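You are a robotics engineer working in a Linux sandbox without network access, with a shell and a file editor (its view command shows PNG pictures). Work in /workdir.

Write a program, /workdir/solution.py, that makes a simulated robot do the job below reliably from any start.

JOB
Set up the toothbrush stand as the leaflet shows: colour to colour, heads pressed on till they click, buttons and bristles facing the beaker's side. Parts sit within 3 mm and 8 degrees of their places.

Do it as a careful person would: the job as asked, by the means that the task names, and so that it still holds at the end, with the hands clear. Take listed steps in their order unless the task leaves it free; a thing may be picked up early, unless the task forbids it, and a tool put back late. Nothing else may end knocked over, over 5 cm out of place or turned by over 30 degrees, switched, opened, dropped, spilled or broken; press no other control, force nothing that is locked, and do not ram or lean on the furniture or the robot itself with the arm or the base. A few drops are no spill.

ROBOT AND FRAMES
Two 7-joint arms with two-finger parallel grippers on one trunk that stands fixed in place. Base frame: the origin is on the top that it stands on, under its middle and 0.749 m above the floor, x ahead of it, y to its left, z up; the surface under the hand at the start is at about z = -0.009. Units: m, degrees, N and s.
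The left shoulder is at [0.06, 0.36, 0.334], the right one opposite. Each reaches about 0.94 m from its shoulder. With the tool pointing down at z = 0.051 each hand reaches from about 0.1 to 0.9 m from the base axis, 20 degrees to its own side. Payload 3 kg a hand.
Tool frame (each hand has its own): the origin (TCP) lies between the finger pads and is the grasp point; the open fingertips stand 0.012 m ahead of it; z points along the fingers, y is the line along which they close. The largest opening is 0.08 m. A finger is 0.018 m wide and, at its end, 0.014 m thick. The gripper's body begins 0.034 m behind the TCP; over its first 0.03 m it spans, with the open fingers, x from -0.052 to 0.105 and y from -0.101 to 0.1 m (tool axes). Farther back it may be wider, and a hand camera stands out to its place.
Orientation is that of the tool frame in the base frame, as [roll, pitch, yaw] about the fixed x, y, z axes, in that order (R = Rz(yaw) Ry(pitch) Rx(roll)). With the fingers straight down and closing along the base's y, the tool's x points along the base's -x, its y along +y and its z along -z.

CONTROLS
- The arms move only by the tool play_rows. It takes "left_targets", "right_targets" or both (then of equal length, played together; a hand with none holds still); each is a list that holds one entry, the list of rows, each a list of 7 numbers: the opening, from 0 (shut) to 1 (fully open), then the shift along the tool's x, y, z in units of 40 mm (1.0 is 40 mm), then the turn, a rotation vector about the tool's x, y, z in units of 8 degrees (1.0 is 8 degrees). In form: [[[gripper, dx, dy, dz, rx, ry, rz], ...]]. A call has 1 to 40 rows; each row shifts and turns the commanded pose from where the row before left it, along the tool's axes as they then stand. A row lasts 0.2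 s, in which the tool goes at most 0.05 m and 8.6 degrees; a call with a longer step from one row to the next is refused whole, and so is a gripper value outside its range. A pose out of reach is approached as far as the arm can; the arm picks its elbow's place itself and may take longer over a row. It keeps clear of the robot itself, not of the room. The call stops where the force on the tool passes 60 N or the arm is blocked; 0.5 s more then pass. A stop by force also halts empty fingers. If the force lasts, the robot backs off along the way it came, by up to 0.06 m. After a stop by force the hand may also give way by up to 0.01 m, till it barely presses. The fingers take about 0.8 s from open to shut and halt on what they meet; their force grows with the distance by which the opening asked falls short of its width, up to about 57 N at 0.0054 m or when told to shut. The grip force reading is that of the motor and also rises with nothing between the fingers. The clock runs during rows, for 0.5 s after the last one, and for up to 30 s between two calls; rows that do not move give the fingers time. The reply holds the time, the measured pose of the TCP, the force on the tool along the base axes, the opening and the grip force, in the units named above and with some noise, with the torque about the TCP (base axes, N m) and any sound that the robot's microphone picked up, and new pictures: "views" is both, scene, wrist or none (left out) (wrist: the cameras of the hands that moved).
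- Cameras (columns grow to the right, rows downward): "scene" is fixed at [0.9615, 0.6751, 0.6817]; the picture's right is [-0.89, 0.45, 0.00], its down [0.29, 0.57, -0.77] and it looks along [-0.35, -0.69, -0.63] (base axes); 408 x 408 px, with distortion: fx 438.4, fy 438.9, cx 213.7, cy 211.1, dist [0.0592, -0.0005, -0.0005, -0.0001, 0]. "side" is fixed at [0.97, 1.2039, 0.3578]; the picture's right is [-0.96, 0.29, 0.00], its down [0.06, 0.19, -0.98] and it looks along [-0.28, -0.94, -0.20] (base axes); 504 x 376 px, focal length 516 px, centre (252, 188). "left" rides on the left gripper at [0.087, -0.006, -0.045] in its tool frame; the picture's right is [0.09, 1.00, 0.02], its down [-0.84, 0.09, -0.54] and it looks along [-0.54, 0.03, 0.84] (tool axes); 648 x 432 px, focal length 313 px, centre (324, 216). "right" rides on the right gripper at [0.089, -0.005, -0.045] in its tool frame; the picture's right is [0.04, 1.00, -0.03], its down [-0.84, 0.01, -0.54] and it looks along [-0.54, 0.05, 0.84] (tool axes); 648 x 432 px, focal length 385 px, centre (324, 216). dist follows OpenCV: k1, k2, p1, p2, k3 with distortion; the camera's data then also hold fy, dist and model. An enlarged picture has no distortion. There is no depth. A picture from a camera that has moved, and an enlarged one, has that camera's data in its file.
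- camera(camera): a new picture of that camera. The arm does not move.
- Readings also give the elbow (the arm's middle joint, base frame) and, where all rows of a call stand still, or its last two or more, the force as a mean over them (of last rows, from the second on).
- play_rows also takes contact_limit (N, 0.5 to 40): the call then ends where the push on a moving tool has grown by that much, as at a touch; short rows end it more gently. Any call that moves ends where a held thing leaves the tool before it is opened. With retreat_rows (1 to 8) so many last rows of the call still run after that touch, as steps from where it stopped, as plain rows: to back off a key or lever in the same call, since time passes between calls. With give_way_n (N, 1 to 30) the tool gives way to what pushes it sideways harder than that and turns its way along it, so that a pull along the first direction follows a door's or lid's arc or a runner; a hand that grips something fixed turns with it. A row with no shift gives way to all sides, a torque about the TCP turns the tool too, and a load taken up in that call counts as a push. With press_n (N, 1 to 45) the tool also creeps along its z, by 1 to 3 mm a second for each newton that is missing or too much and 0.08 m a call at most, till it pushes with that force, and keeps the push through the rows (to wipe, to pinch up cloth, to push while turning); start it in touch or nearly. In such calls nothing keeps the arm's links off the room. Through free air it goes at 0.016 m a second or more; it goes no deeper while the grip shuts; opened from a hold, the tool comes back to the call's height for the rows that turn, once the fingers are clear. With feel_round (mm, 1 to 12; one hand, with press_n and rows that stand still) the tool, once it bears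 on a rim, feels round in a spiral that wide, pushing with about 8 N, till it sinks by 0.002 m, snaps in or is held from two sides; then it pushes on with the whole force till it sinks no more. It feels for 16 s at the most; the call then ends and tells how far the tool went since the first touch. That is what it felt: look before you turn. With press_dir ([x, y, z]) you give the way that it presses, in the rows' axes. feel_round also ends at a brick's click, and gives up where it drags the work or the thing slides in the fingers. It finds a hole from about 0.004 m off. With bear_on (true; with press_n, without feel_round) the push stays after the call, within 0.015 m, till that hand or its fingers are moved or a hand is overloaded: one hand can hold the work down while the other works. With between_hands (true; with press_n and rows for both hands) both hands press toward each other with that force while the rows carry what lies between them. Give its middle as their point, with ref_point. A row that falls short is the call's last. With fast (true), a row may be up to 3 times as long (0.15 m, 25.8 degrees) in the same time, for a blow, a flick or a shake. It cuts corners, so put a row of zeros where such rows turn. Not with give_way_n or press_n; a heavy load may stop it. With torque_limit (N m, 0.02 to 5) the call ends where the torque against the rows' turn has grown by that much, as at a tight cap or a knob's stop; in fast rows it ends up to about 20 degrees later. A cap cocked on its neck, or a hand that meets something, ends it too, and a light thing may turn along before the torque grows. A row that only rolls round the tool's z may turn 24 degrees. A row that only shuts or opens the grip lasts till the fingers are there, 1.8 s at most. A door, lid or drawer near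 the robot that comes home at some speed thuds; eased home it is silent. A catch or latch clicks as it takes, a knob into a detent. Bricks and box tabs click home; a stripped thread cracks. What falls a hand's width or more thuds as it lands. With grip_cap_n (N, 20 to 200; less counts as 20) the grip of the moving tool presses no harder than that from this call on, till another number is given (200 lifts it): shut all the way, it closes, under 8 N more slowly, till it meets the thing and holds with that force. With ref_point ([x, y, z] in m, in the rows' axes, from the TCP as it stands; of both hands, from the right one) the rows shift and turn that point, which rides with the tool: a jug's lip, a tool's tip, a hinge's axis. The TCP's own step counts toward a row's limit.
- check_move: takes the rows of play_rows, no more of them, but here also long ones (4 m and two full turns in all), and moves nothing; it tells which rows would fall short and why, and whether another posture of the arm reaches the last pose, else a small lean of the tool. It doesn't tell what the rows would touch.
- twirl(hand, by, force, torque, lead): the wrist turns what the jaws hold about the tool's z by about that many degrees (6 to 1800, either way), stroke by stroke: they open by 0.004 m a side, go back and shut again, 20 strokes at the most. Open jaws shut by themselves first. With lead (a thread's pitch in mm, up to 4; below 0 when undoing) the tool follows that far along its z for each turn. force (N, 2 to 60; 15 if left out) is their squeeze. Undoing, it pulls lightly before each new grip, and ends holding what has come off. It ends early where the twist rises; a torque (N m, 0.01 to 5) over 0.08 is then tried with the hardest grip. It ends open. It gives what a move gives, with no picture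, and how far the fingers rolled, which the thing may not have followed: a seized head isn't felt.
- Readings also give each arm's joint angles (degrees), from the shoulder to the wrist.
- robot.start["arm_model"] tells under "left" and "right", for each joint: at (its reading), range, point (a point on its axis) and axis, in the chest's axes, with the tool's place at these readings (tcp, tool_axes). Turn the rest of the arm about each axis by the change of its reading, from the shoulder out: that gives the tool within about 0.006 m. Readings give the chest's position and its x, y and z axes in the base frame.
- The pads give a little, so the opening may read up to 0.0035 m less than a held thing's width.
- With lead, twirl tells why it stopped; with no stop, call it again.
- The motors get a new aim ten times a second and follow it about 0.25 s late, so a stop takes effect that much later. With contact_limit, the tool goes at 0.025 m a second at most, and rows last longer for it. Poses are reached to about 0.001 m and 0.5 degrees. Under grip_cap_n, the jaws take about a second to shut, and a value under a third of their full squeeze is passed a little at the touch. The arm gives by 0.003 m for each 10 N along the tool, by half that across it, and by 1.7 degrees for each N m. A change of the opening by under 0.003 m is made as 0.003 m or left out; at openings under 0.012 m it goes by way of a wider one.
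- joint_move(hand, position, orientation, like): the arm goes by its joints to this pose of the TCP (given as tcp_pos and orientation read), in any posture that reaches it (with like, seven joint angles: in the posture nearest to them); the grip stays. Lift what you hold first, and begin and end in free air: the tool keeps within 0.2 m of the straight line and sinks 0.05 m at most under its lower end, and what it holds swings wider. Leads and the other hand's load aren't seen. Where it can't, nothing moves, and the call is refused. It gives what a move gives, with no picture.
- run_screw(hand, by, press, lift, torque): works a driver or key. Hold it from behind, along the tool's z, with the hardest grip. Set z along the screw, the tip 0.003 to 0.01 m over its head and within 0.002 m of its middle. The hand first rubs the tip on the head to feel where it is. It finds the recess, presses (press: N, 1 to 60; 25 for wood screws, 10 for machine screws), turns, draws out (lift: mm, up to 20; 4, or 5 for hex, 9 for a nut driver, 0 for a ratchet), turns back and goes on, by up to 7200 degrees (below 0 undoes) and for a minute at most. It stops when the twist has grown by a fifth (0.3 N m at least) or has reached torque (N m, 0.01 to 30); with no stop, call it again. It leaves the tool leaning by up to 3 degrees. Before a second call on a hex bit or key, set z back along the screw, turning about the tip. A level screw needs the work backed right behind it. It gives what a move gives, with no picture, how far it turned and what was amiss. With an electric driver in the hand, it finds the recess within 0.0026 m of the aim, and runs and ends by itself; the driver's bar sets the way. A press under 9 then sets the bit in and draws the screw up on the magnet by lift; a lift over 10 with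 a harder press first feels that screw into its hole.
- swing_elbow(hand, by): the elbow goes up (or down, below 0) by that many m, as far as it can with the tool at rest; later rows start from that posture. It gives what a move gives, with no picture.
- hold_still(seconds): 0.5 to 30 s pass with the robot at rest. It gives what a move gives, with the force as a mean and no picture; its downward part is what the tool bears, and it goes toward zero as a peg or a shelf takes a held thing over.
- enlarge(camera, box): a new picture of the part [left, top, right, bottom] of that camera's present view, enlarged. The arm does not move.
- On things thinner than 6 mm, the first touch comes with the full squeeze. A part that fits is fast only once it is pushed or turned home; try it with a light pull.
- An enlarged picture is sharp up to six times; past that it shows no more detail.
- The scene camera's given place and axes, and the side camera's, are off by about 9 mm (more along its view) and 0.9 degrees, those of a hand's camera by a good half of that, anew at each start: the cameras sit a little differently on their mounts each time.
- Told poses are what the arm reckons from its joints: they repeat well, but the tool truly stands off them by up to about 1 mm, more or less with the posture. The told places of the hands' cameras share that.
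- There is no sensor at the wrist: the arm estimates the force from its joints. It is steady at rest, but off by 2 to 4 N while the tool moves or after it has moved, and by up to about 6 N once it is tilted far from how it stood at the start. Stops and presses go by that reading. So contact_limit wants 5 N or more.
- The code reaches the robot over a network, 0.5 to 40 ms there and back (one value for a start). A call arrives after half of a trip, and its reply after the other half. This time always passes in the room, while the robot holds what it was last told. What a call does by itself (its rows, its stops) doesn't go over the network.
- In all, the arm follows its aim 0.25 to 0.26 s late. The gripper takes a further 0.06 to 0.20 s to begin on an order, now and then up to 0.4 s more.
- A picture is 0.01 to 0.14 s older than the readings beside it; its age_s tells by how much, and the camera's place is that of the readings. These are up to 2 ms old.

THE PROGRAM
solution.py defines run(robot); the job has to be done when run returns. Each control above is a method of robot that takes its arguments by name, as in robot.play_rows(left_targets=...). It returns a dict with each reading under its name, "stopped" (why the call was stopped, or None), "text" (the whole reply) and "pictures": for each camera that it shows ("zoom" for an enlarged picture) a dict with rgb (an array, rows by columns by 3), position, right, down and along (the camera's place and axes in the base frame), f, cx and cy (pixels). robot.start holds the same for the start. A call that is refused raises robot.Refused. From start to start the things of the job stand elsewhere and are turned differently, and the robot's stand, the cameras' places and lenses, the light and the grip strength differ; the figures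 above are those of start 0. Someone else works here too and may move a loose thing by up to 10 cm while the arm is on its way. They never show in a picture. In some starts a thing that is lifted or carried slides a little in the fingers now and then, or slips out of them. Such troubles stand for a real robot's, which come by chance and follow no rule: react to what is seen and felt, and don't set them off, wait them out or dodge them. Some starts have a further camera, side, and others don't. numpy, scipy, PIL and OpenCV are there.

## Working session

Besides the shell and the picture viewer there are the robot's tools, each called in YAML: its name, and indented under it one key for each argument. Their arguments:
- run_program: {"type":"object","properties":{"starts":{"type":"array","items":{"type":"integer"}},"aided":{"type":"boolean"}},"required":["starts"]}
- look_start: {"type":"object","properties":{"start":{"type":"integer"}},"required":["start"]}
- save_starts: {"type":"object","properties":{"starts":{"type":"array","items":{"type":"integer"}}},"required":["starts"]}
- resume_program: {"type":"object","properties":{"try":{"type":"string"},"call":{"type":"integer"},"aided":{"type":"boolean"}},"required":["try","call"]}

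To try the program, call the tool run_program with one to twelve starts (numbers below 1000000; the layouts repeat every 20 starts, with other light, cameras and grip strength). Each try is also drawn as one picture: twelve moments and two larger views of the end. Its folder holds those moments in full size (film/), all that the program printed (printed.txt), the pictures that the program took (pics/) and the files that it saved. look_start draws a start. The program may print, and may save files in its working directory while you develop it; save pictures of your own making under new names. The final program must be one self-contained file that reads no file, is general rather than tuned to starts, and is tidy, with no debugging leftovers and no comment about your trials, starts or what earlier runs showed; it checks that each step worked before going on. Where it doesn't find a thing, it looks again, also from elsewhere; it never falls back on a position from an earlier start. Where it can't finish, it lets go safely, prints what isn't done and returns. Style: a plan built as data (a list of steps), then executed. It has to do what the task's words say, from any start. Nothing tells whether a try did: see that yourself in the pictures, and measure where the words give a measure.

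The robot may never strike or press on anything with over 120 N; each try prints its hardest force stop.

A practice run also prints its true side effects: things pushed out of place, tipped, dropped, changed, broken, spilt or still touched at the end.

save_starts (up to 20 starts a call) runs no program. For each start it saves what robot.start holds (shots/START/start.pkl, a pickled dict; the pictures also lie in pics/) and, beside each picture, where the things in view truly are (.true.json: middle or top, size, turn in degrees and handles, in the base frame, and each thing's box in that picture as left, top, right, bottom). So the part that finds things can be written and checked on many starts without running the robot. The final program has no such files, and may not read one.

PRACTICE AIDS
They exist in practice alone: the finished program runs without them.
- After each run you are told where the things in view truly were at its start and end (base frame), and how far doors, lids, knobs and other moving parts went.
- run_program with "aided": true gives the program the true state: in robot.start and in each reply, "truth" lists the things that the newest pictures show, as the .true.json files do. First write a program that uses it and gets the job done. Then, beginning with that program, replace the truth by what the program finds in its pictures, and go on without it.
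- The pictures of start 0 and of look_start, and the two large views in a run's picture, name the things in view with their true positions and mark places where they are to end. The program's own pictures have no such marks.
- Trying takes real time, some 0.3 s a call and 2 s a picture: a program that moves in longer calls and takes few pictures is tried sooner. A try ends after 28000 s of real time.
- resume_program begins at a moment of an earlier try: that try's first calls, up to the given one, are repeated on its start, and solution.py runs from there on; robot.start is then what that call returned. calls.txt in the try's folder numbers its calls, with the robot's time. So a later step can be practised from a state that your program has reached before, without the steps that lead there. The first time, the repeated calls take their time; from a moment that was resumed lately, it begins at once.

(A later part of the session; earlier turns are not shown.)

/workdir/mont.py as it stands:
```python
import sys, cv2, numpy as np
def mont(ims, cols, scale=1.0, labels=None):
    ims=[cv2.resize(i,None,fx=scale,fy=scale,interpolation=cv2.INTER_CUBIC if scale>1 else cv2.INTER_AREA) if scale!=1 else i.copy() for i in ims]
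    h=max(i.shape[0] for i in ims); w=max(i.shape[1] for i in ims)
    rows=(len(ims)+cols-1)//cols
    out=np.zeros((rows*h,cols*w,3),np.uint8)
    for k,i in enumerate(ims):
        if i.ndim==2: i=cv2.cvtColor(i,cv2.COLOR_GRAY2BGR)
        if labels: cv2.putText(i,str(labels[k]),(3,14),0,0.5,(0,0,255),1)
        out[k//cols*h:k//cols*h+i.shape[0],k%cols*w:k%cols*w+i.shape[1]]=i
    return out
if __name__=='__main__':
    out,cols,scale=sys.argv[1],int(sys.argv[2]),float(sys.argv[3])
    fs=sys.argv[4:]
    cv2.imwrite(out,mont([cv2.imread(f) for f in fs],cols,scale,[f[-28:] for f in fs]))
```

View /workdir/v/a.png

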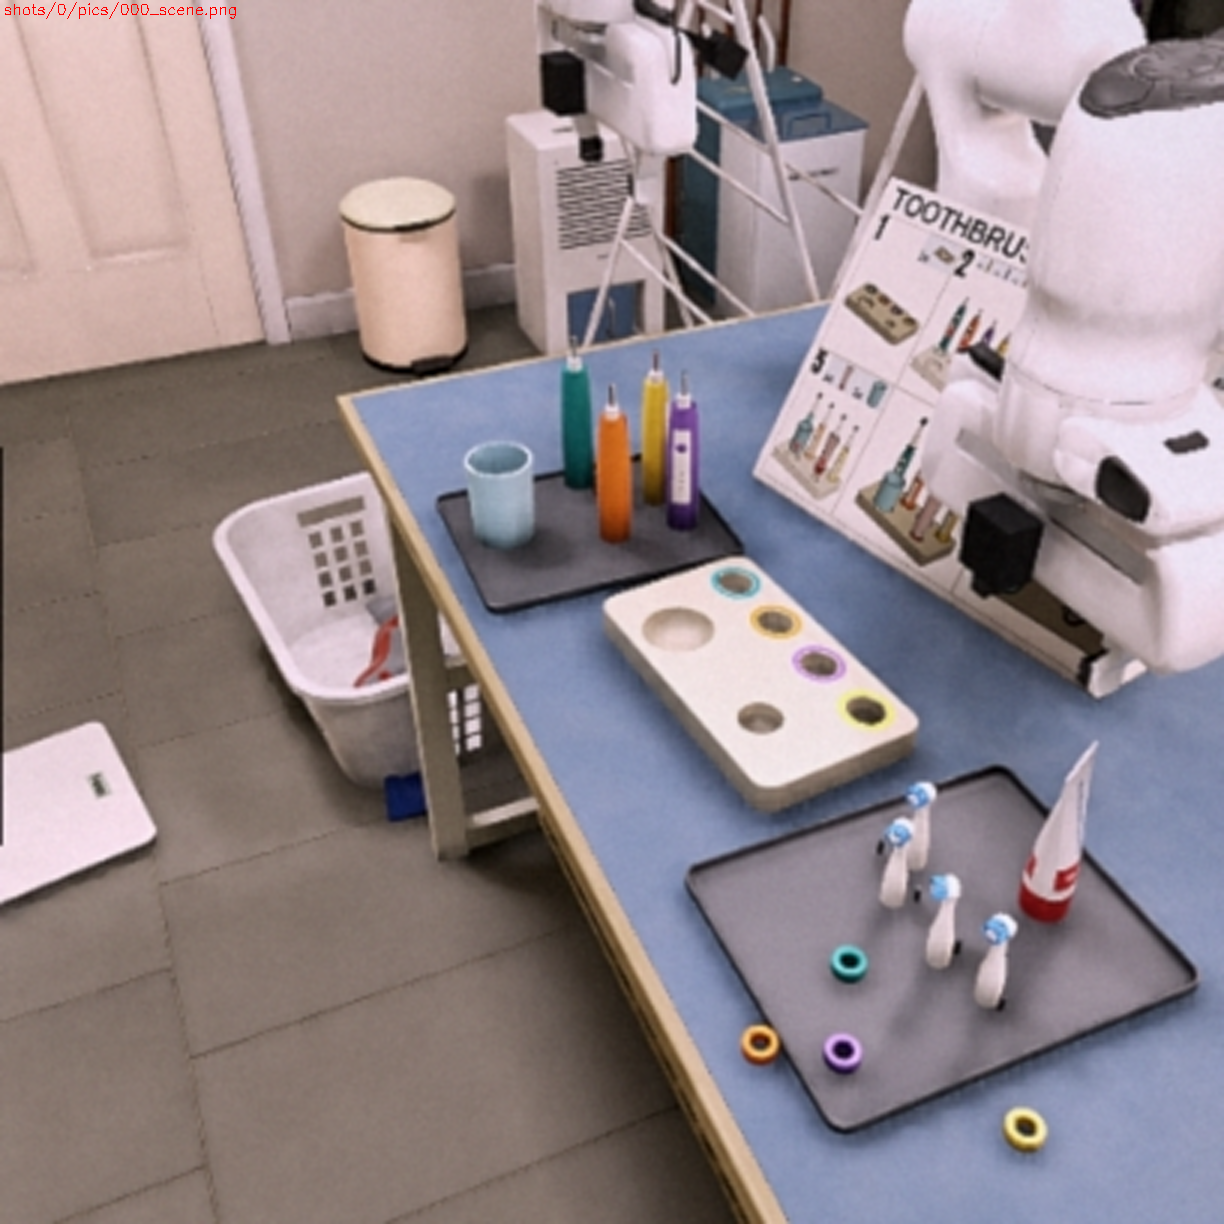

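View /workdir/v/b.png

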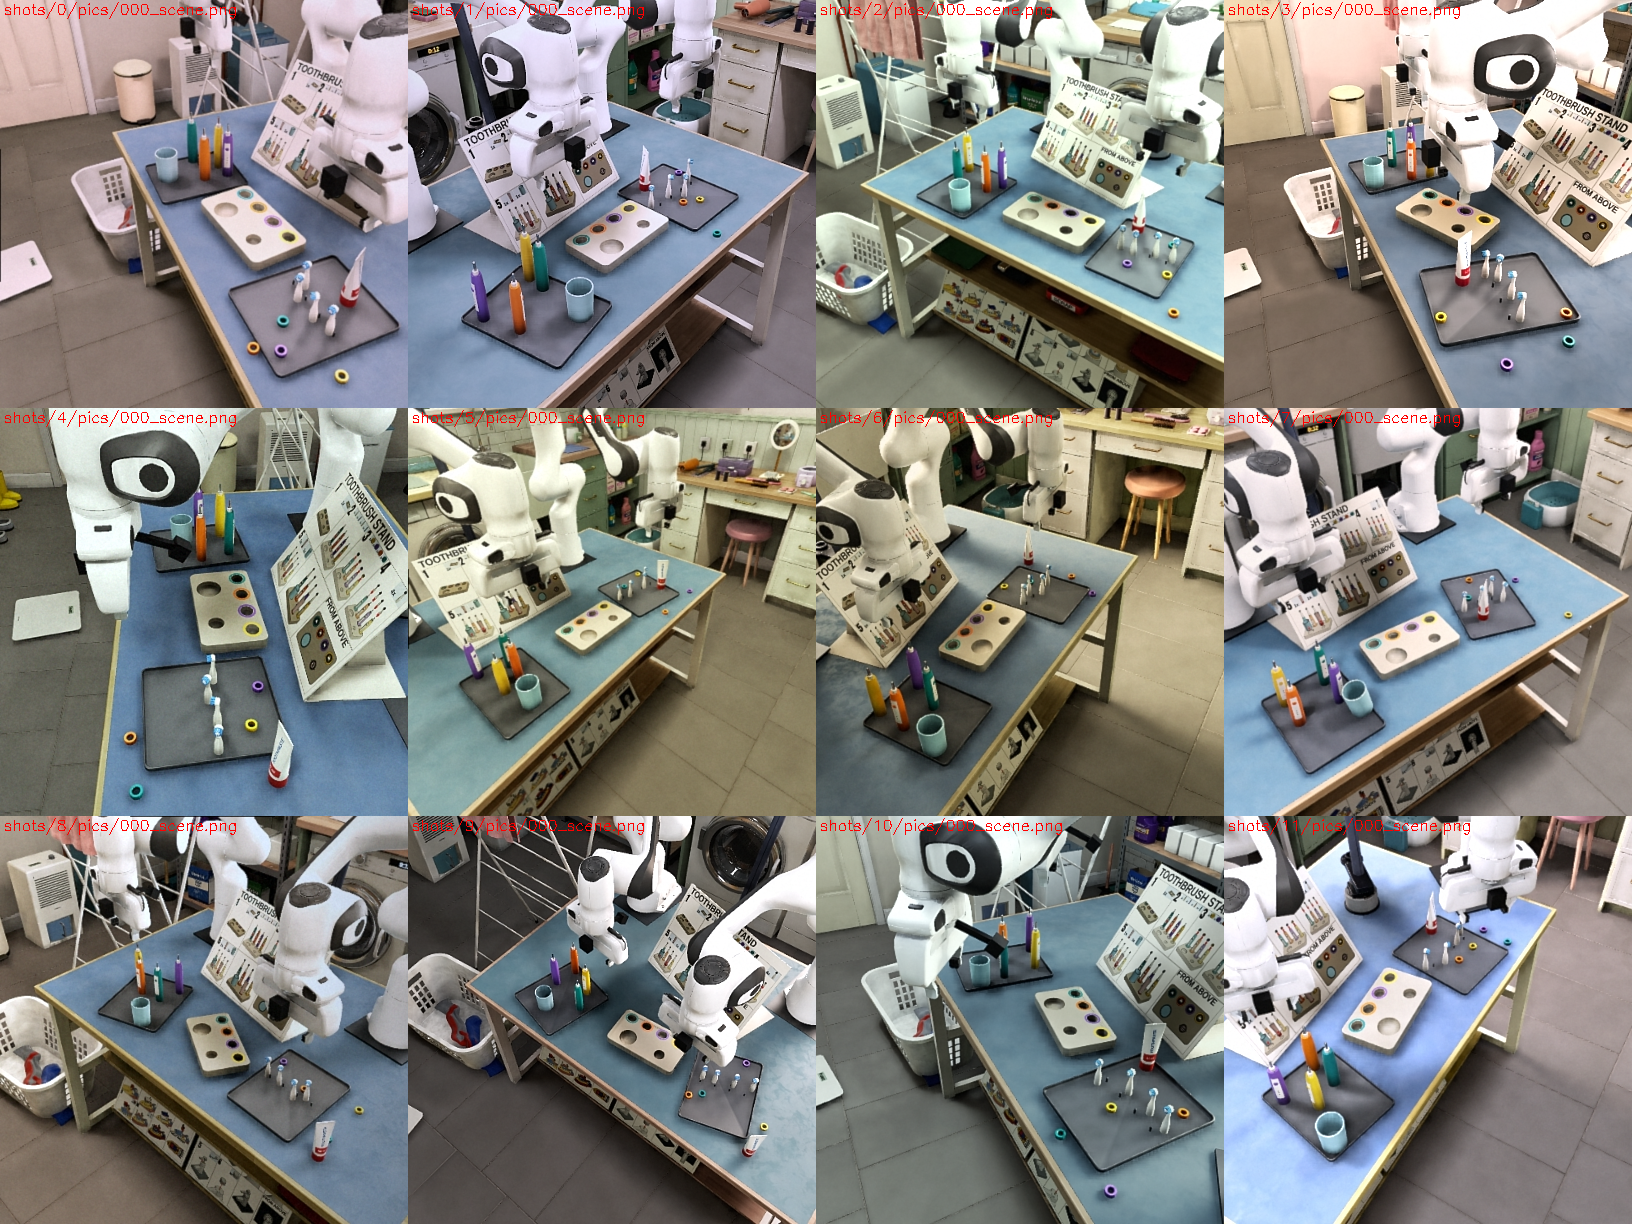

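```bash
cd /workdir; python3 -c "
import json,pickle
for s in range(20):
    d=pickle.load(open(f'shots/{s}/start.pkl','rb'))
    t=json.load(open(f'shots/{s}/pics/000_scene.true.json'))['things']
    print('==',s,d['left_tcp_pos'],d['right_tcp_pos'],[(c,p['f'],p['rgb'].shape[:2], 'dist' in p) for c,p in d['pictures'].items() if c in('left','right')], 'side' in d['pictures'])
    by={}
    for x in t: by.setdefault(x['name'],[]).append(x)
    for n,l in by.items():
        print('  ',n[-8:],l[0]['size'],' '.join('(%d,%d,%d|%d%s)'%(x['centre'][0]*1000,x['centre'][1]*1000,x['foot_top_z'][0]*1000,x['yaw'],'' if x['tilt']==0 else ' T%d'%x['tilt']) for x in l))
"
```

```text
== 0 [0.5241, 0.266, 0.2448] [0.5371, -0.2453, 0.3359] [('right', 384.8, (432, 648), False), ('left', 313.2, (432, 648), False)] True
   sh stand [0.257, 0.145, 0.03] (537,-4,-9|92)
   h handle [0.03, 0.026, 0.157] (537,-341,-5|-21) (545,-243,-5|-22) (480,-233,-5|146) (482,-283,-5|-124)
   ker ring [0.022, 0.022, 0.01] (622,266,-5|173) (701,290,-9|-178) (661,319,-5|-179) (594,403,-9|-95)
   g beaker [0.06, 0.06, 0.08] (635,-293,-5|137)
   othpaste [0.047, 0.032, 0.133] (477,279,-5|25)
   ush head [0.016, 0.019, 0.075] (533,210,-5|98) (565,231,-5|114) (567,283,-5|62) (557,321,-5|101)
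   ead tray [0.213, 0.265, 0.016] (555,262,-9|87)
== 1 [0.5753, 0.1279, 0.3178] [0.5581, -0.295, 0.313] [('right', 378.9, (432, 648), False), ('left', 359.4, (432, 648), False)] True
   sh stand [0.246, 0.14, 0.029] (518,-68,-5|87)
   h handle [0.029, 0.025, 0.151] (498,-315,-1|-157) (549,-430,-1|137) (465,-453,-1|-15) (451,-310,-1|161)
   ker ring [0.021, 0.021, 0.009] (704,97,-5|-83) (563,159,-1|21) (468,281,-1|-126) (592,197,-1|-165)
   g beaker [0.057, 0.057, 0.077] (617,-322,-1|80)
   othpaste [0.045, 0.031, 0.127] (436,156,-1|-34)
   ush head [0.015, 0.018, 0.072] (505,89,-1|31) (514,163,-1|119) (544,193,-1|50) (510,268,-1|109)
   dle tray [0.201, 0.254, 0.011] (543,-373,-5|98)
== 2 [0.613, 0.3161, 0.324] [0.6404, -0.2346, 0.29] [('right', 371.2, (432, 648), False), ('left', 346.5, (432, 648), False)] True
   sh stand [0.26, 0.147, 0.03] (570,12,-8|96)
   h handle [0.03, 0.026, 0.159] (617,-335,-5|8) (575,-252,-5|71) (524,-233,-5|-164) (528,-386,-5|161)
   ker ring [0.022, 0.022, 0.01] (437,308,-5|41) (647,424,-8|84) (579,261,-5|-113) (549,354,-5|142)
   g beaker [0.061, 0.061, 0.081] (689,-241,-5|-64)
   othpaste [0.047, 0.032, 0.134] (435,202,-5|-146)
   ush head [0.016, 0.019, 0.076] (534,212,-5|121) (532,248,-5|125) (502,293,-5|85) (492,336,-5|138)
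   dle tray [0.202, 0.259, 0.012] (609,-301,-8|96)
== 3 [0.6005, 0.0965, 0.25] [0.5107, -0.3449, 0.2474] [('right', 342.7, (432, 648), False), ('left', 379.4, (432, 648), False)] True
   sh stand [0.243, 0.138, 0.028] (517,-116,-9|120)
   h handle [0.028, 0.024, 0.149] (564,-448,-5|144) (531,-353,-5|150) (496,-461,-5|143) (475,-347,-5|44)
   ker ring [0.021, 0.021, 0.009] (450,299,-9|51) (417,246,-5|40) (578,304,-9|-89) (648,175,-5|-43)
   g beaker [0.057, 0.057, 0.076] (643,-359,-5|-151)
   othpaste [0.044, 0.03, 0.126] (568,96,-5|27)
   ush head [0.015, 0.018, 0.071] (516,97,-5|80) (496,118,-5|136) (495,170,-5|76) (507,225,-5|67)
   dle tray [0.2, 0.255, 0.011] (557,-419,-9|96)
== 4 [0.6054, 0.1903, 0.2458] [0.5359, -0.2296, 0.3194] [('right', 362.6, (432, 648), False), ('left', 384.6, (432, 648), False)] True
   sh stand [0.25, 0.142, 0.029] (410,-18,-2|91)
   h handle [0.029, 0.025, 0.153] (367,-261,1|-98) (443,-241,1|-74) (435,-380,1|-155) (377,-354,1|-46)
   ker ring [0.021, 0.021, 0.009] (611,388,-2|124) (622,290,-2|7) (382,210,2|-136) (411,294,2|-122)
   g beaker [0.058, 0.058, 0.078] (488,-317,1|-140)
   othpaste [0.045, 0.031, 0.129] (387,392,-2|-78)
   ush head [0.015, 0.019, 0.073] (466,182,2|94) (481,229,2|139) (471,281,2|70) (475,335,2|163)
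   ead tray [0.22, 0.245, 0.016] (478,244,-2|91)
== 5 [0.5311, 0.4108, 0.2659] [0.5685, -0.1286, 0.2859] [('right', 315.5, (432, 648), False), ('left', 312.2, (432, 648), False)] True
   sh stand [0.239, 0.135, 0.028] (521,111,-2|93)
   h handle [0.028, 0.024, 0.146] (469,-172,2|85) (521,-178,2|-40) (441,-254,2|115) (546,-232,2|-95)
   ker ring [0.021, 0.021, 0.009] (420,359,2|-24) (638,345,-2|5) (623,516,-2|160) (396,468,2|-66)
   g beaker [0.056, 0.056, 0.075] (622,-202,2|-40)
   othpaste [0.043, 0.03, 0.123] (526,460,2|44)
   ush head [0.015, 0.018, 0.069] (463,288,2|13) (479,334,2|132) (478,413,2|75) (453,448,2|89)
   ead tray [0.22, 0.247, 0.016] (479,375,-2|85)
== 6 [0.5848, 0.2014, 0.2615] [0.4589, -0.2784, 0.25] [('right', 326.8, (432, 648), False), ('left', 367.3, (432, 648), False)] True
   sh stand [0.25, 0.141, 0.029] (511,-38,-10|88)
   h handle [0.029, 0.025, 0.153] (527,-311,-6|101) (500,-393,-6|6) (455,-272,-6|-139) (425,-382,-6|-148)
   ker ring [0.021, 0.021, 0.009] (621,332,-10|-146) (714,274,-10|-108) (454,188,-6|97)
   g beaker [0.058, 0.058, 0.078] (596,-408,-6|-174)
   othpaste [0.045, 0.031, 0.129] (458,351,-10|101)
   ush head [0.015, 0.019, 0.073] (544,142,-6|101) (541,191,-6|114) (574,210,-6|64) (570,262,-6|108)
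   ead tray [0.197, 0.264, 0.016] (563,206,-10|86)
   dle tray [0.196, 0.243, 0.012] (532,-338,-10|87)
== 7 [0.5279, 0.2065, 0.3252] [0.5158, -0.3368, 0.3191] [('right', 382.9, (432, 648), False), ('left', 369.2, (432, 648), False)] True
   sh stand [0.238, 0.135, 0.028] (513,-72,-8|80)
   h handle [0.028, 0.024, 0.146] (464,-304,-4|96) (526,-412,-4|71) (534,-310,-4|111) (456,-407,-4|81)
   ker ring [0.02, 0.02, 0.009] (482,179,-4|144) (425,241,-4|130) (518,349,-8|-16) (726,332,-8|-140)
   g beaker [0.056, 0.056, 0.075] (592,-294,-5|-3 T11)
   othpaste [0.043, 0.03, 0.123] (568,152,-4|-57)
   ush head [0.015, 0.018, 0.069] (511,134,-4|41) (525,189,-4|92) (514,243,-4|65) (557,249,-4|91)
   dle tray [0.196, 0.245, 0.011] (540,-362,-8|86)
== 8 [0.5452, 0.3782, 0.2813] [0.626, -0.1208, 0.3163] [('right', 392.1, (432, 648), False), ('left', 325.1, (432, 648), False)] True
   sh stand [0.226, 0.128, 0.026] (493,91,-6|65)
   h handle [0.026, 0.023, 0.138] (495,-184,-3|110) (516,-250,-3|99) (423,-179,-3|-93) (484,-309,-3|-104)
   ker ring [0.019, 0.019, 0.008] (497,493,-6|-116) (428,357,-2|-159) (397,255,-2|-67) (373,482,-6|176)
   g beaker [0.053, 0.053, 0.071] (597,-125,-3|131)
   othpaste [0.041, 0.028, 0.117] (550,510,-6|-31)
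   ush head [0.014, 0.017, 0.066] (466,263,-2|80) (464,303,-2|133) (472,358,-2|83) (448,380,-2|116)
   ead tray [0.199, 0.252, 0.017] (463,338,-6|95)
== 9 [0.5961, 0.2698, 0.2682] [0.5461, -0.1099, 0.2687] [('right', 335.6, (432, 648), False), ('left', 346.2, (432, 648), False)] True
   sh stand [0.229, 0.13, 0.027] (532,90,-1|101)
   h handle [0.027, 0.023, 0.141] (590,-158,2|48) (497,-282,2|-105) (574,-291,2|-80) (530,-188,2|99)
   ker ring [0.02, 0.02, 0.009] (549,316,3|159) (580,293,3|-28) (379,346,3|-141) (504,497,-1|-29)
   g beaker [0.054, 0.054, 0.072] (662,-243,2|60)
   othpaste [0.042, 0.029, 0.119] (592,507,-1|138)
   ush head [0.014, 0.017, 0.067] (506,283,3|134) (492,316,3|132) (465,363,3|130) (437,406,3|71)
   ead tray [0.195, 0.248, 0.016] (497,347,-1|115)
== 10 [0.6408, 0.2306, 0.2519] [0.5518, -0.1592, 0.2955] [('right', 345.1, (432, 648), False), ('left', 367.2, (432, 648), False)] True
   sh stand [0.222, 0.126, 0.026] (453,-28,-7|121)
   h handle [0.026, 0.022, 0.136] (667,-180,-3|117) (696,-266,-3|66) (638,-338,-3|-66) (599,-251,-3|-106)
   ker ring [0.019, 0.019, 0.008] (418,302,-7|14) (209,198,-3|41) (321,389,-7|-59) (337,220,-3|143)
   g beaker [0.052, 0.052, 0.069] (717,-132,-3|55)
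   othpaste [0.04, 0.028, 0.115] (279,85,-3|-162)
   ush head [0.014, 0.017, 0.065] (372,159,-3|143) (310,171,-3|132) (269,212,-3|122) (242,246,-3|132)
   dle tray [0.196, 0.246, 0.011] (692,-229,-7|123)
== 11 [0.5491, 0.1431, 0.3373] [0.5866, -0.3391, 0.2546] [('right', 367.4, (432, 648), False), ('left', 360.4, (432, 648), False)] True
   sh stand [0.252, 0.143, 0.029] (458,-59,-7|136)
   h handle [0.029, 0.025, 0.154] (623,-245,-3|-85) (563,-280,-3|-81) (630,-364,-3|75) (670,-293,-3|21)
   ker ring [0.022, 0.022, 0.009] (322,348,-7|-78) (345,185,-4|-175) (248,304,-7|-74) (308,243,-4|127)
   g beaker [0.059, 0.059, 0.079] (772,-282,-3|-45)
   othpaste [0.046, 0.032, 0.13] (200,156,-4|147)
   ush head [0.016, 0.019, 0.073] (342,87,-4|141) (338,148,-4|173) (276,208,-4|110) (242,232,-4|101)
   dle tray [0.197, 0.243, 0.011] (664,-270,-7|118)
== 12 [0.5948, 0.2764, 0.2786] [0.6051, -0.2111, 0.3382] [('right', 384.4, (432, 648), False), ('left', 353.7, (432, 648), False)] True
   sh stand [0.233, 0.132, 0.027] (476,5,-1|97)
   h handle [0.027, 0.023, 0.143] (479,-363,3|150) (447,-234,3|-96) (518,-349,3|59) (527,-259,3|-55)
   ker ring [0.02, 0.02, 0.009] (447,225,3|85) (390,415,-1|136) (475,324,3|-116) (483,379,3|74)
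   g beaker [0.054, 0.054, 0.073] (624,-321,3|100)
   othpaste [0.042, 0.029, 0.121] (517,312,-12|19 T97)
   ush head [0.014, 0.017, 0.068] (505,223,3|104) (502,261,3|144) (492,305,3|107) (440,336,3|110)
   ead tray [0.199, 0.266, 0.016] (493,291,-1|112)
== 13 [0.4772, 0.1927, 0.3218] [0.5667, -0.1808, 0.3458] [('right', 329.5, (432, 648), False), ('left', 351.1, (432, 648), False)] True
   sh stand [0.245, 0.139, 0.029] (471,31,-4|103)
   h handle [0.029, 0.025, 0.15] (532,-158,0|60) (429,-278,0|-93) (465,-173,0|-155) (542,-263,0|-129)
   ker ring [0.021, 0.021, 0.009] (507,299,0|-46) (566,418,1|10) (542,376,0|70) (405,445,-4|-38)
   g beaker [0.057, 0.057, 0.077] (612,-282,0|113)
   othpaste [0.044, 0.031, 0.126] (465,451,-4|7)
   ush head [0.015, 0.018, 0.071] (463,240,0|87) (445,275,0|141) (477,312,0|73) (446,353,0|157)
   ead tray [0.223, 0.259, 0.015] (458,298,-4|100)
== 14 [0.5693, 0.2586, 0.3309] [0.6217, -0.3196, 0.3099] [('right', 377.8, (432, 648), False), ('left', 351.1, (432, 648), False)] True
   sh stand [0.252, 0.143, 0.029] (479,-6,-8|91)
   h handle [0.029, 0.025, 0.154] (488,-236,-4|-167) (547,-324,-4|-142) (556,-224,-4|154) (474,-369,-4|176)
   ker ring [0.022, 0.022, 0.009] (667,320,-8|115) (444,198,-4|-147) (672,199,-8|-53) (559,407,-8|35)
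   g beaker [0.059, 0.059, 0.079] (615,-325,-4|36)
   othpaste [0.046, 0.032, 0.13] (449,387,-8|-74)
   ush head [0.016, 0.019, 0.073] (490,201,-4|148) (511,246,-4|96) (486,273,-4|87) (494,335,-4|93)
   dle tray [0.2, 0.259, 0.012] (562,-290,-8|99)
== 15 [0.558, 0.1116, 0.28] [0.4777, -0.2546, 0.3375] [('right', 339.8, (432, 648), False), ('left', 336.3, (432, 648), False)] True
   sh stand [0.252, 0.143, 0.029] (444,-58,-1|92)
   h handle [0.029, 0.025, 0.154] (381,-295,3|-41) (458,-283,3|33) (419,-407,3|118) (472,-407,3|165)
   ker ring [0.022, 0.022, 0.009] (544,357,-1|45) (536,143,3|-143) (669,218,4|113) (632,230,3|-48)
   g beaker [0.059, 0.059, 0.079] (552,-363,3|154)
   othpaste [0.046, 0.032, 0.13] (441,287,3|93)
   ush head [0.016, 0.019, 0.073] (478,173,3|40) (503,199,3|89) (551,231,3|12) (540,268,3|43)
   ead tray [0.213, 0.272, 0.015] (525,219,-1|69)
== 16 [0.568, 0.2379, 0.3105] [0.5493, -0.1981, 0.2963] [('right', 327.7, (432, 648), False), ('left', 338.6, (432, 648), False)] True
   sh stand [0.252, 0.143, 0.029] (455,-1,-7|88)
   h handle [0.029, 0.025, 0.154] (518,-234,-3|64) (529,-363,-3|67) (489,-355,-3|-154) (447,-244,-3|-81)
   ker ring [0.022, 0.022, 0.009] (627,230,-3|76) (680,244,-3|67) (594,261,-3|107) (653,352,-3|141)
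   g beaker [0.059, 0.059, 0.079] (572,-237,-3|-20)
   othpaste [0.046, 0.032, 0.13] (517,387,-3|-153)
   ush head [0.016, 0.019, 0.073] (567,221,-3|109) (552,262,-3|113) (588,316,-3|39) (587,370,-3|96)
   dle tray [0.209, 0.249, 0.012] (550,-303,-7|106)
== 17 [0.5985, 0.2496, 0.2734] [0.658, -0.1691, 0.2842] [('right', 388.5, (432, 648), False), ('left', 375.8, (432, 648), False)] True
   sh stand [0.229, 0.13, 0.027] (491,53,-10|78)
   h handle [0.027, 0.023, 0.14] (522,-166,-6|-34) (491,-310,-6|98) (443,-277,-6|-126) (449,-192,-6|-119)
   ker ring [0.02, 0.02, 0.009] (421,320,-6|118) (616,427,-6|-57) (429,396,-6|139) (600,496,-10|65)
   g beaker [0.053, 0.053, 0.072] (587,-281,-6|-61)
   othpaste [0.042, 0.029, 0.118] (467,316,-6|-52)
   ush head [0.014, 0.017, 0.067] (514,272,-6|103) (528,340,-6|114) (530,374,-6|40) (528,450,-6|98)
   ead tray [0.207, 0.277, 0.015] (533,361,-10|84)
== 18 [0.5958, 0.2931, 0.3052] [0.6019, -0.2518, 0.2491] [('right', 348.3, (432, 648), False), ('left', 386.6, (432, 648), False)] True
   sh stand [0.236, 0.134, 0.028] (521,44,-10|62)
   h handle [0.028, 0.024, 0.145] (513,-224,-6|101) (470,-315,-6|-26) (438,-239,-6|-99) (526,-300,-6|-159)
   ker ring [0.02, 0.02, 0.009] (350,267,-5|-133) (542,222,-5|-41) (447,457,-10|101) (405,272,-5|-167)
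   g beaker [0.055, 0.055, 0.074] (613,-261,-6|171)
   othpaste [0.043, 0.03, 0.122] (580,454,-10|-26)
   ush head [0.015, 0.018, 0.069] (459,215,-5|73) (457,258,-5|117) (448,328,-5|68) (455,382,-5|98)
   dle tray [0.198, 0.252, 0.011] (529,-264,-10|94)
== 19 [0.6321, 0.2355, 0.3311] [0.4501, -0.2678, 0.3262] [('right', 324.1, (432, 648), False), ('left', 389.8, (432, 648), False)] True
   sh stand [0.245, 0.139, 0.029] (432,-30,-9|93)
   h handle [0.029, 0.025, 0.15] (400,-313,-5|-83) (481,-292,-5|-166) (410,-393,-5|-156) (499,-430,-5|-93)
   ker ring [0.021, 0.021, 0.009] (545,260,-5|-95) (548,198,-5|-47) (424,253,-5|-43) (561,344,-9|77)
   g beaker [0.057, 0.057, 0.077] (599,-314,-5|-77)
   othpaste [0.044, 0.031, 0.127] (654,361,-9|-124)
   ush head [0.015, 0.018, 0.071] (498,137,-5|77) (502,208,-5|145) (524,233,-5|70) (497,284,-5|104)
   dle tray [0.209, 0.259, 0.012] (503,-366,-9|85)
```

```bash
cd /workdir; cat > solution.py <<'E'
def run(robot):
    r=robot.enlarge(camera='scene',box=[205,70,345,210])
    print(r['text'])
    print({k:v for k,v in r['pictures']['zoom'].items() if k!='rgb'}, r['pictures']['zoom']['rgb'].shape)
    r=robot.play_rows(left_targets=[[[1,0,0.7,-0.8,0,0,0]]*6],right_targets=[[[1,0,-0.5,-0.5,0,0,0]]*6])
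    print(r['text']); print(r.keys())
    r=robot.enlarge(camera='scene',box=[205,70,345,210])
    r=robot.enlarge(camera='scene',box=[220,75,290,145])
    r=robot.enlarge(camera='scene',box=[270,85,340,155])
    r=robot.enlarge(camera='scene',box=[210,115,280,185])
    r=robot.enlarge(camera='scene',box=[255,130,325,200])
    r=robot.enlarge(camera='right',box=[200,0,416,144])
    print({k:v for k,v in r['pictures']['zoom'].items() if k!='rgb'}, r['pictures']['zoom']['rgb'].shape)
    r=robot.enlarge(camera='left',box=[200,50,416,250])
    print({k:v for k,v in r['pictures']['zoom'].items() if k!='rgb'}, r['pictures']['zoom']['rgb'].shape)
    r=robot.enlarge(camera='left',box=[0,0,648,432])
    print({k:v for k,v in r['pictures']['zoom'].items() if k!='rgb'}, r['pictures']['zoom']['rgb'].shape)
    print(r['text'])
E
```

```text
(no output)
```

run_program:
  starts: [2]
  aided: true

```text
start 2: the program ran to its end; ended at 2 s after 10 calls; force stops 0; side effects: none; picture: runs/002_start2/film.png
truly, at the start (base frame, m): toothbrush stand middle [0.57, 0.012, 0.007], turned 96.0 degrees; toothbrush handle middle [0.617, -0.335, 0.075], turned 8.0 degrees; marker ring middle [0.437, 0.308, 0.0], turned 41.0 degrees; toothbrush handle middle [0.575, -0.252, 0.075], turned 71.0 degrees; marker ring middle [0.647, 0.424, -0.003], turned 84.0 degrees; toothbrush handle middle [0.524, -0.233, 0.075], turned -164.0 degrees; marker ring middle [0.579, 0.261, 0.0], turned -113.0 degrees; toothbrush handle middle [0.528, -0.386, 0.075], turned 161.0 degrees; marker ring middle [0.549, 0.354, 0.0], turned 142.0 degrees; rinsing beaker middle [0.689, -0.241, 0.036], turned -64.0 degrees; travel toothpaste middle [0.435, 0.202, 0.063], turned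 -146.0 degrees; brush head middle [0.534, 0.212, 0.033], turned 121.0 degrees; brush head middle [0.532, 0.248, 0.033], turned 125.0 degrees; brush head middle [0.502, 0.293, 0.033], turned 85.0 degrees; brush head middle [0.492, 0.336, 0.033], turned 138.0 degrees; handle tray middle [0.609, -0.301, -0.003], turned 96.0 degrees
truly, at the end (base frame, m): toothbrush stand middle [0.57, 0.012, 0.007], turned 96.0 degrees; toothbrush handle middle [0.617, -0.335, 0.075], turned 8.0 degrees; marker ring middle [0.437, 0.308, 0.0], turned 41.0 degrees; toothbrush handle middle [0.575, -0.252, 0.075], turned 71.0 degrees; marker ring middle [0.647, 0.424, -0.003], turned 84.0 degrees; toothbrush handle middle [0.524, -0.233, 0.075], turned -164.0 degrees; marker ring middle [0.579, 0.261, 0.0], turned -113.0 degrees; toothbrush handle middle [0.528, -0.386, 0.075], turned 161.0 degrees; marker ring middle [0.549, 0.354, 0.0], turned 142.0 degrees; rinsing beaker middle [0.689, -0.241, 0.036], turned -64.0 degrees; travel toothpaste middle [0.435, 0.202, 0.063], turned -146.0 degrees; brush head middle [0.534, 0.212, 0.033], turned 121.0 degrees; brush head middle [0.532, 0.248, 0.033], turned 125.0 degrees; brush head middle [0.502, 0.293, 0.033], turned 85.0 degrees; brush head middle [0.492, 0.336, 0.033], turned 138.0 degrees; handle tray middle [0.609, -0.301, -0.003], turned 96.0 degrees
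2.93 times; it has an f, cx and cy of its own
{'position': array([1.4241, 0.7106, 0.8   ]), 'right': array([-0.6893,  0.7245,  0.    ]), 'down': array([ 0.4101,  0.3902, -0.8244]), 'along': array([-0.5972, -0.5682, -0.566 ]), 'f': 1418.8, 'cx': -6.4, 'cy': 394.2, 'age_s': 0.104} (408, 408, 3)
clock: 1.8
left_tcp_pos: [0.613, 0.4844, 0.5163]
left_orientation: [-179.9, 0.0, -180.0]
left_force: [-0.6, -1.7, 0.6]
left_wrist_torque: [-0.05, -0.09, 0.08]
left_width: 0.0799
left_gripper_force: 0.0
left_joint angles: [-4.3, 2.1, -8.6, 88.9, 0.4, 89.1, -13.0]
left_elbow: [0.152, 0.3791, 0.647]
right_tcp_pos: [0.6399, -0.3546, 0.4102]
right_orientation: [179.8, 0.1, 179.9]
right_force: [-1.2, 0.0, -1.2]
right_wrist_torque: [0.03, -0.06, -0.04]
right_width: 0.0799
right_gripper_force: 0.1
right_joint angles: [-0.1, 3.1, 0.6, 103.1, 0.2, 73.7, 0.5]
right_elbow: [0.1599, -0.359, 0.6449]
left joints allow a turn about the tool's z of: [190.0, -130.0]
right joints allow a turn about the tool's z of: [110.0, -210.0]
chest position: [-0.0001, -0.0001, 0.3341]
chest axes: [[1.0, 0.0, -0.0001], [0.0, 1.0, -0.0001], [0.0001, 0.0001, 1.0]]
dict_keys(['stopped', 'text', 'clock', 'left_tcp_pos', 'left_orientation', 'left_force', 'left_wrist_torque', 'left_width', 'left_gripper_force', 'left_joint angles', 'left_elbow', 'right_tcp_pos', 'right_orientation', 'right_force', 'right_wrist_torque', 'right_width', 'right_gripper_force', 'right_joint angles', 'right_elbow', "left joints allow a turn about the tool's z of", "right joints allow a turn about the tool's z of", 'chest position', 'chest axes', 'truth', 'pictures'])
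{'position': array([ 0.55  , -0.3497,  0.4551]), 'right': array([0.0478, 0.9968, 0.0648]), 'down': array([ 0.813 , -0.0766,  0.5772]), 'along': array([ 0.5803,  0.025 , -0.814 ]), 'f': 1113.5, 'cx': 372.0, 'cy': 648.0, 'age_s': 0.036} (432, 648, 3)
{'position': array([0.5277, 0.4878, 0.5618]), 'right': array([ 0.0756,  0.9967, -0.0312]), 'down': array([ 0.8444, -0.0473,  0.5337]), 'along': array([ 0.5304, -0.0667, -0.8451]), 'f': 748.4, 'cx': 358.6, 'cy': 358.6, 'age_s': 0.05} (432, 648, 3)
{'position': array([0.5277, 0.4877, 0.5618]), 'right': array([ 0.0755,  0.9967, -0.031 ]), 'down': array([ 0.8444, -0.0473,  0.5337]), 'along': array([ 0.5304, -0.0666, -0.8451]), 'f': 346.5, 'cx': 324.0, 'cy': 216.0, 'age_s': 0.047} (432, 648, 3)
1.00 times; it has an f, cx and cy of its own
```

```bash
cd /workdir; ls runs/002_start2 runs/002_start2/*/; cat runs/002_start2/calls.txt; python3 mont.py v/a.png 3 1.4 runs/002_start2/pics/00[2-7]*zoom.png
```

```text
runs/002_start2:
calls.txt
film
film.png
pics
printed.txt
solution.py

runs/002_start2/film/:
00_0s.png
01_0s.png
02_0s.png
03_0s.png
04_0s.png
05_0s.png
06_2s.png
07_2s.png
08_2s.png
09_2s.png
10_2s.png
11_2s.png

runs/002_start2/pics/:
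000_left.json
000_left.png
000_right.json
000_right.png
000_scene.json
000_scene.png
000_side.json
000_side.png
001_zoom.json
001_zoom.png
003_zoom.json
003_zoom.png
004_zoom.json
004_zoom.png
005_zoom.json
005_zoom.png
006_zoom.json
006_zoom.png
007_zoom.json
007_zoom.png
008_zoom.json
008_zoom.png
009_zoom.json
009_zoom.png
010_zoom.json
010_zoom.png
1 0.0 s enlarge
2 1.8 s play_rows
3 1.8 s enlarge
4 1.8 s enlarge
5 1.8 s enlarge
6 1.9 s enlarge
7 1.9 s enlarge
8 1.9 s enlarge
9 1.9 s enlarge
10 2.0 s enlarge
```

View /workdir/v/a.png

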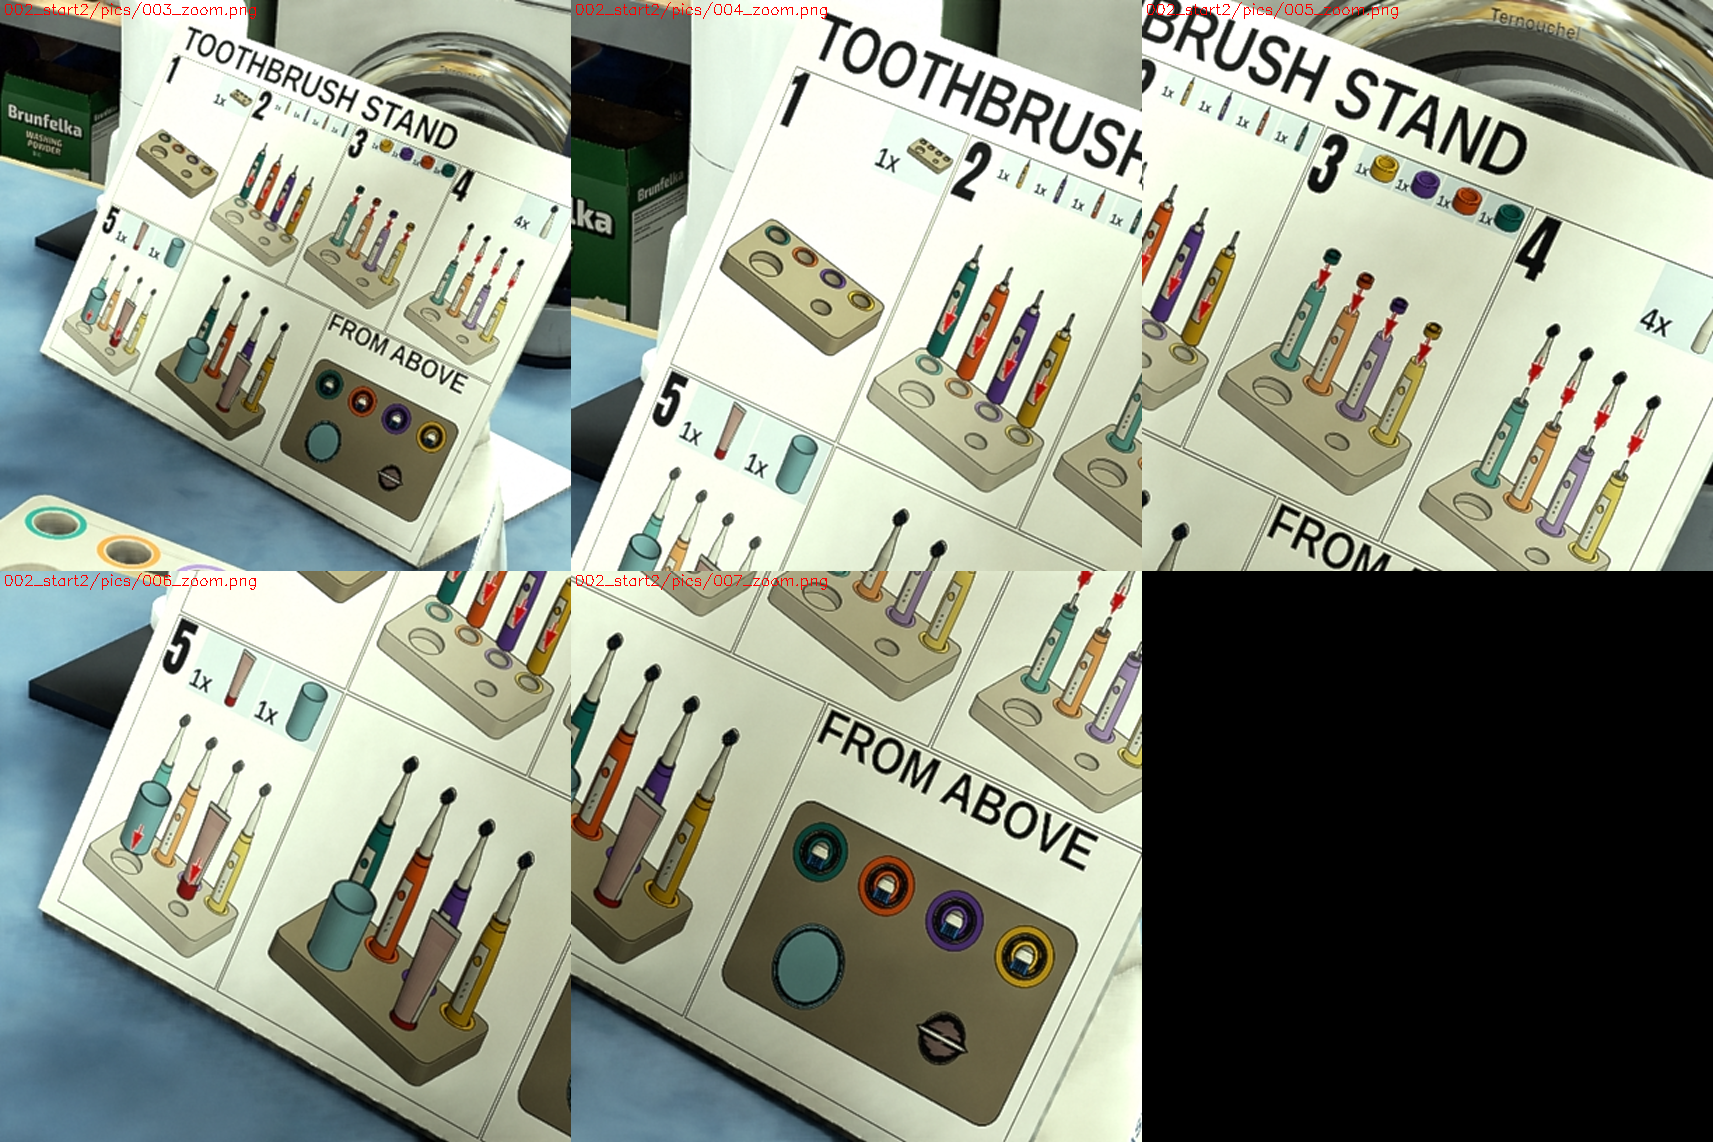

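View /workdir/runs/002_start2/film.png

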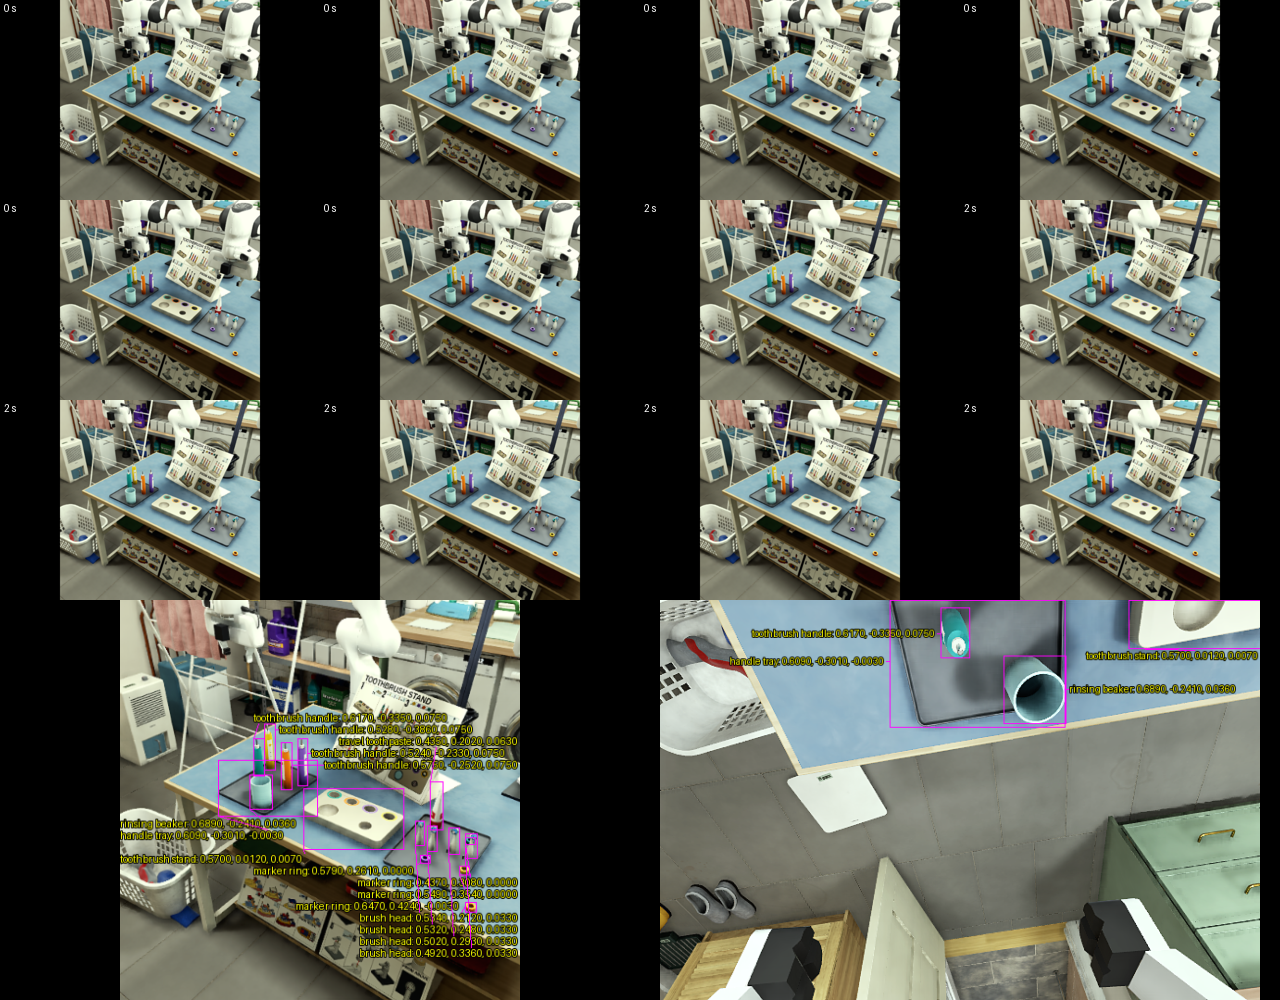

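save_starts:
  starts: [20,27,30,31,32,33,35,52,47,1012]

```text
shots/20: start.pkl, pics/000_scene.true.json, pics/000_right.true.json, pics/000_left.true.json, pics/000_side.true.json
shots/27: start.pkl, pics/000_scene.true.json, pics/000_right.true.json, pics/000_left.true.json, pics/000_side.true.json
shots/30: start.pkl, pics/000_scene.true.json, pics/000_right.true.json, pics/000_left.true.json, pics/000_side.true.json
shots/31: start.pkl, pics/000_scene.true.json, pics/000_right.true.json, pics/000_left.true.json, pics/000_side.true.json
shots/32: start.pkl, pics/000_scene.true.json, pics/000_right.true.json, pics/000_left.true.json, pics/000_side.true.json
shots/33: start.pkl, pics/000_scene.true.json, pics/000_right.true.json, pics/000_left.true.json, pics/000_side.true.json
shots/35: start.pkl, pics/000_scene.true.json, pics/000_right.true.json, pics/000_left.true.json, pics/000_side.true.json
shots/52: start.pkl, pics/000_scene.true.json, pics/000_right.true.json, pics/000_left.true.json, pics/000_side.true.json
shots/47: start.pkl, pics/000_scene.true.json, pics/000_right.true.json, pics/000_left.true.json, pics/000_side.true.json
shots/1012: start.pkl, pics/000_scene.true.json, pics/000_right.true.json, pics/000_left.true.json, pics/000_side.true.json
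```

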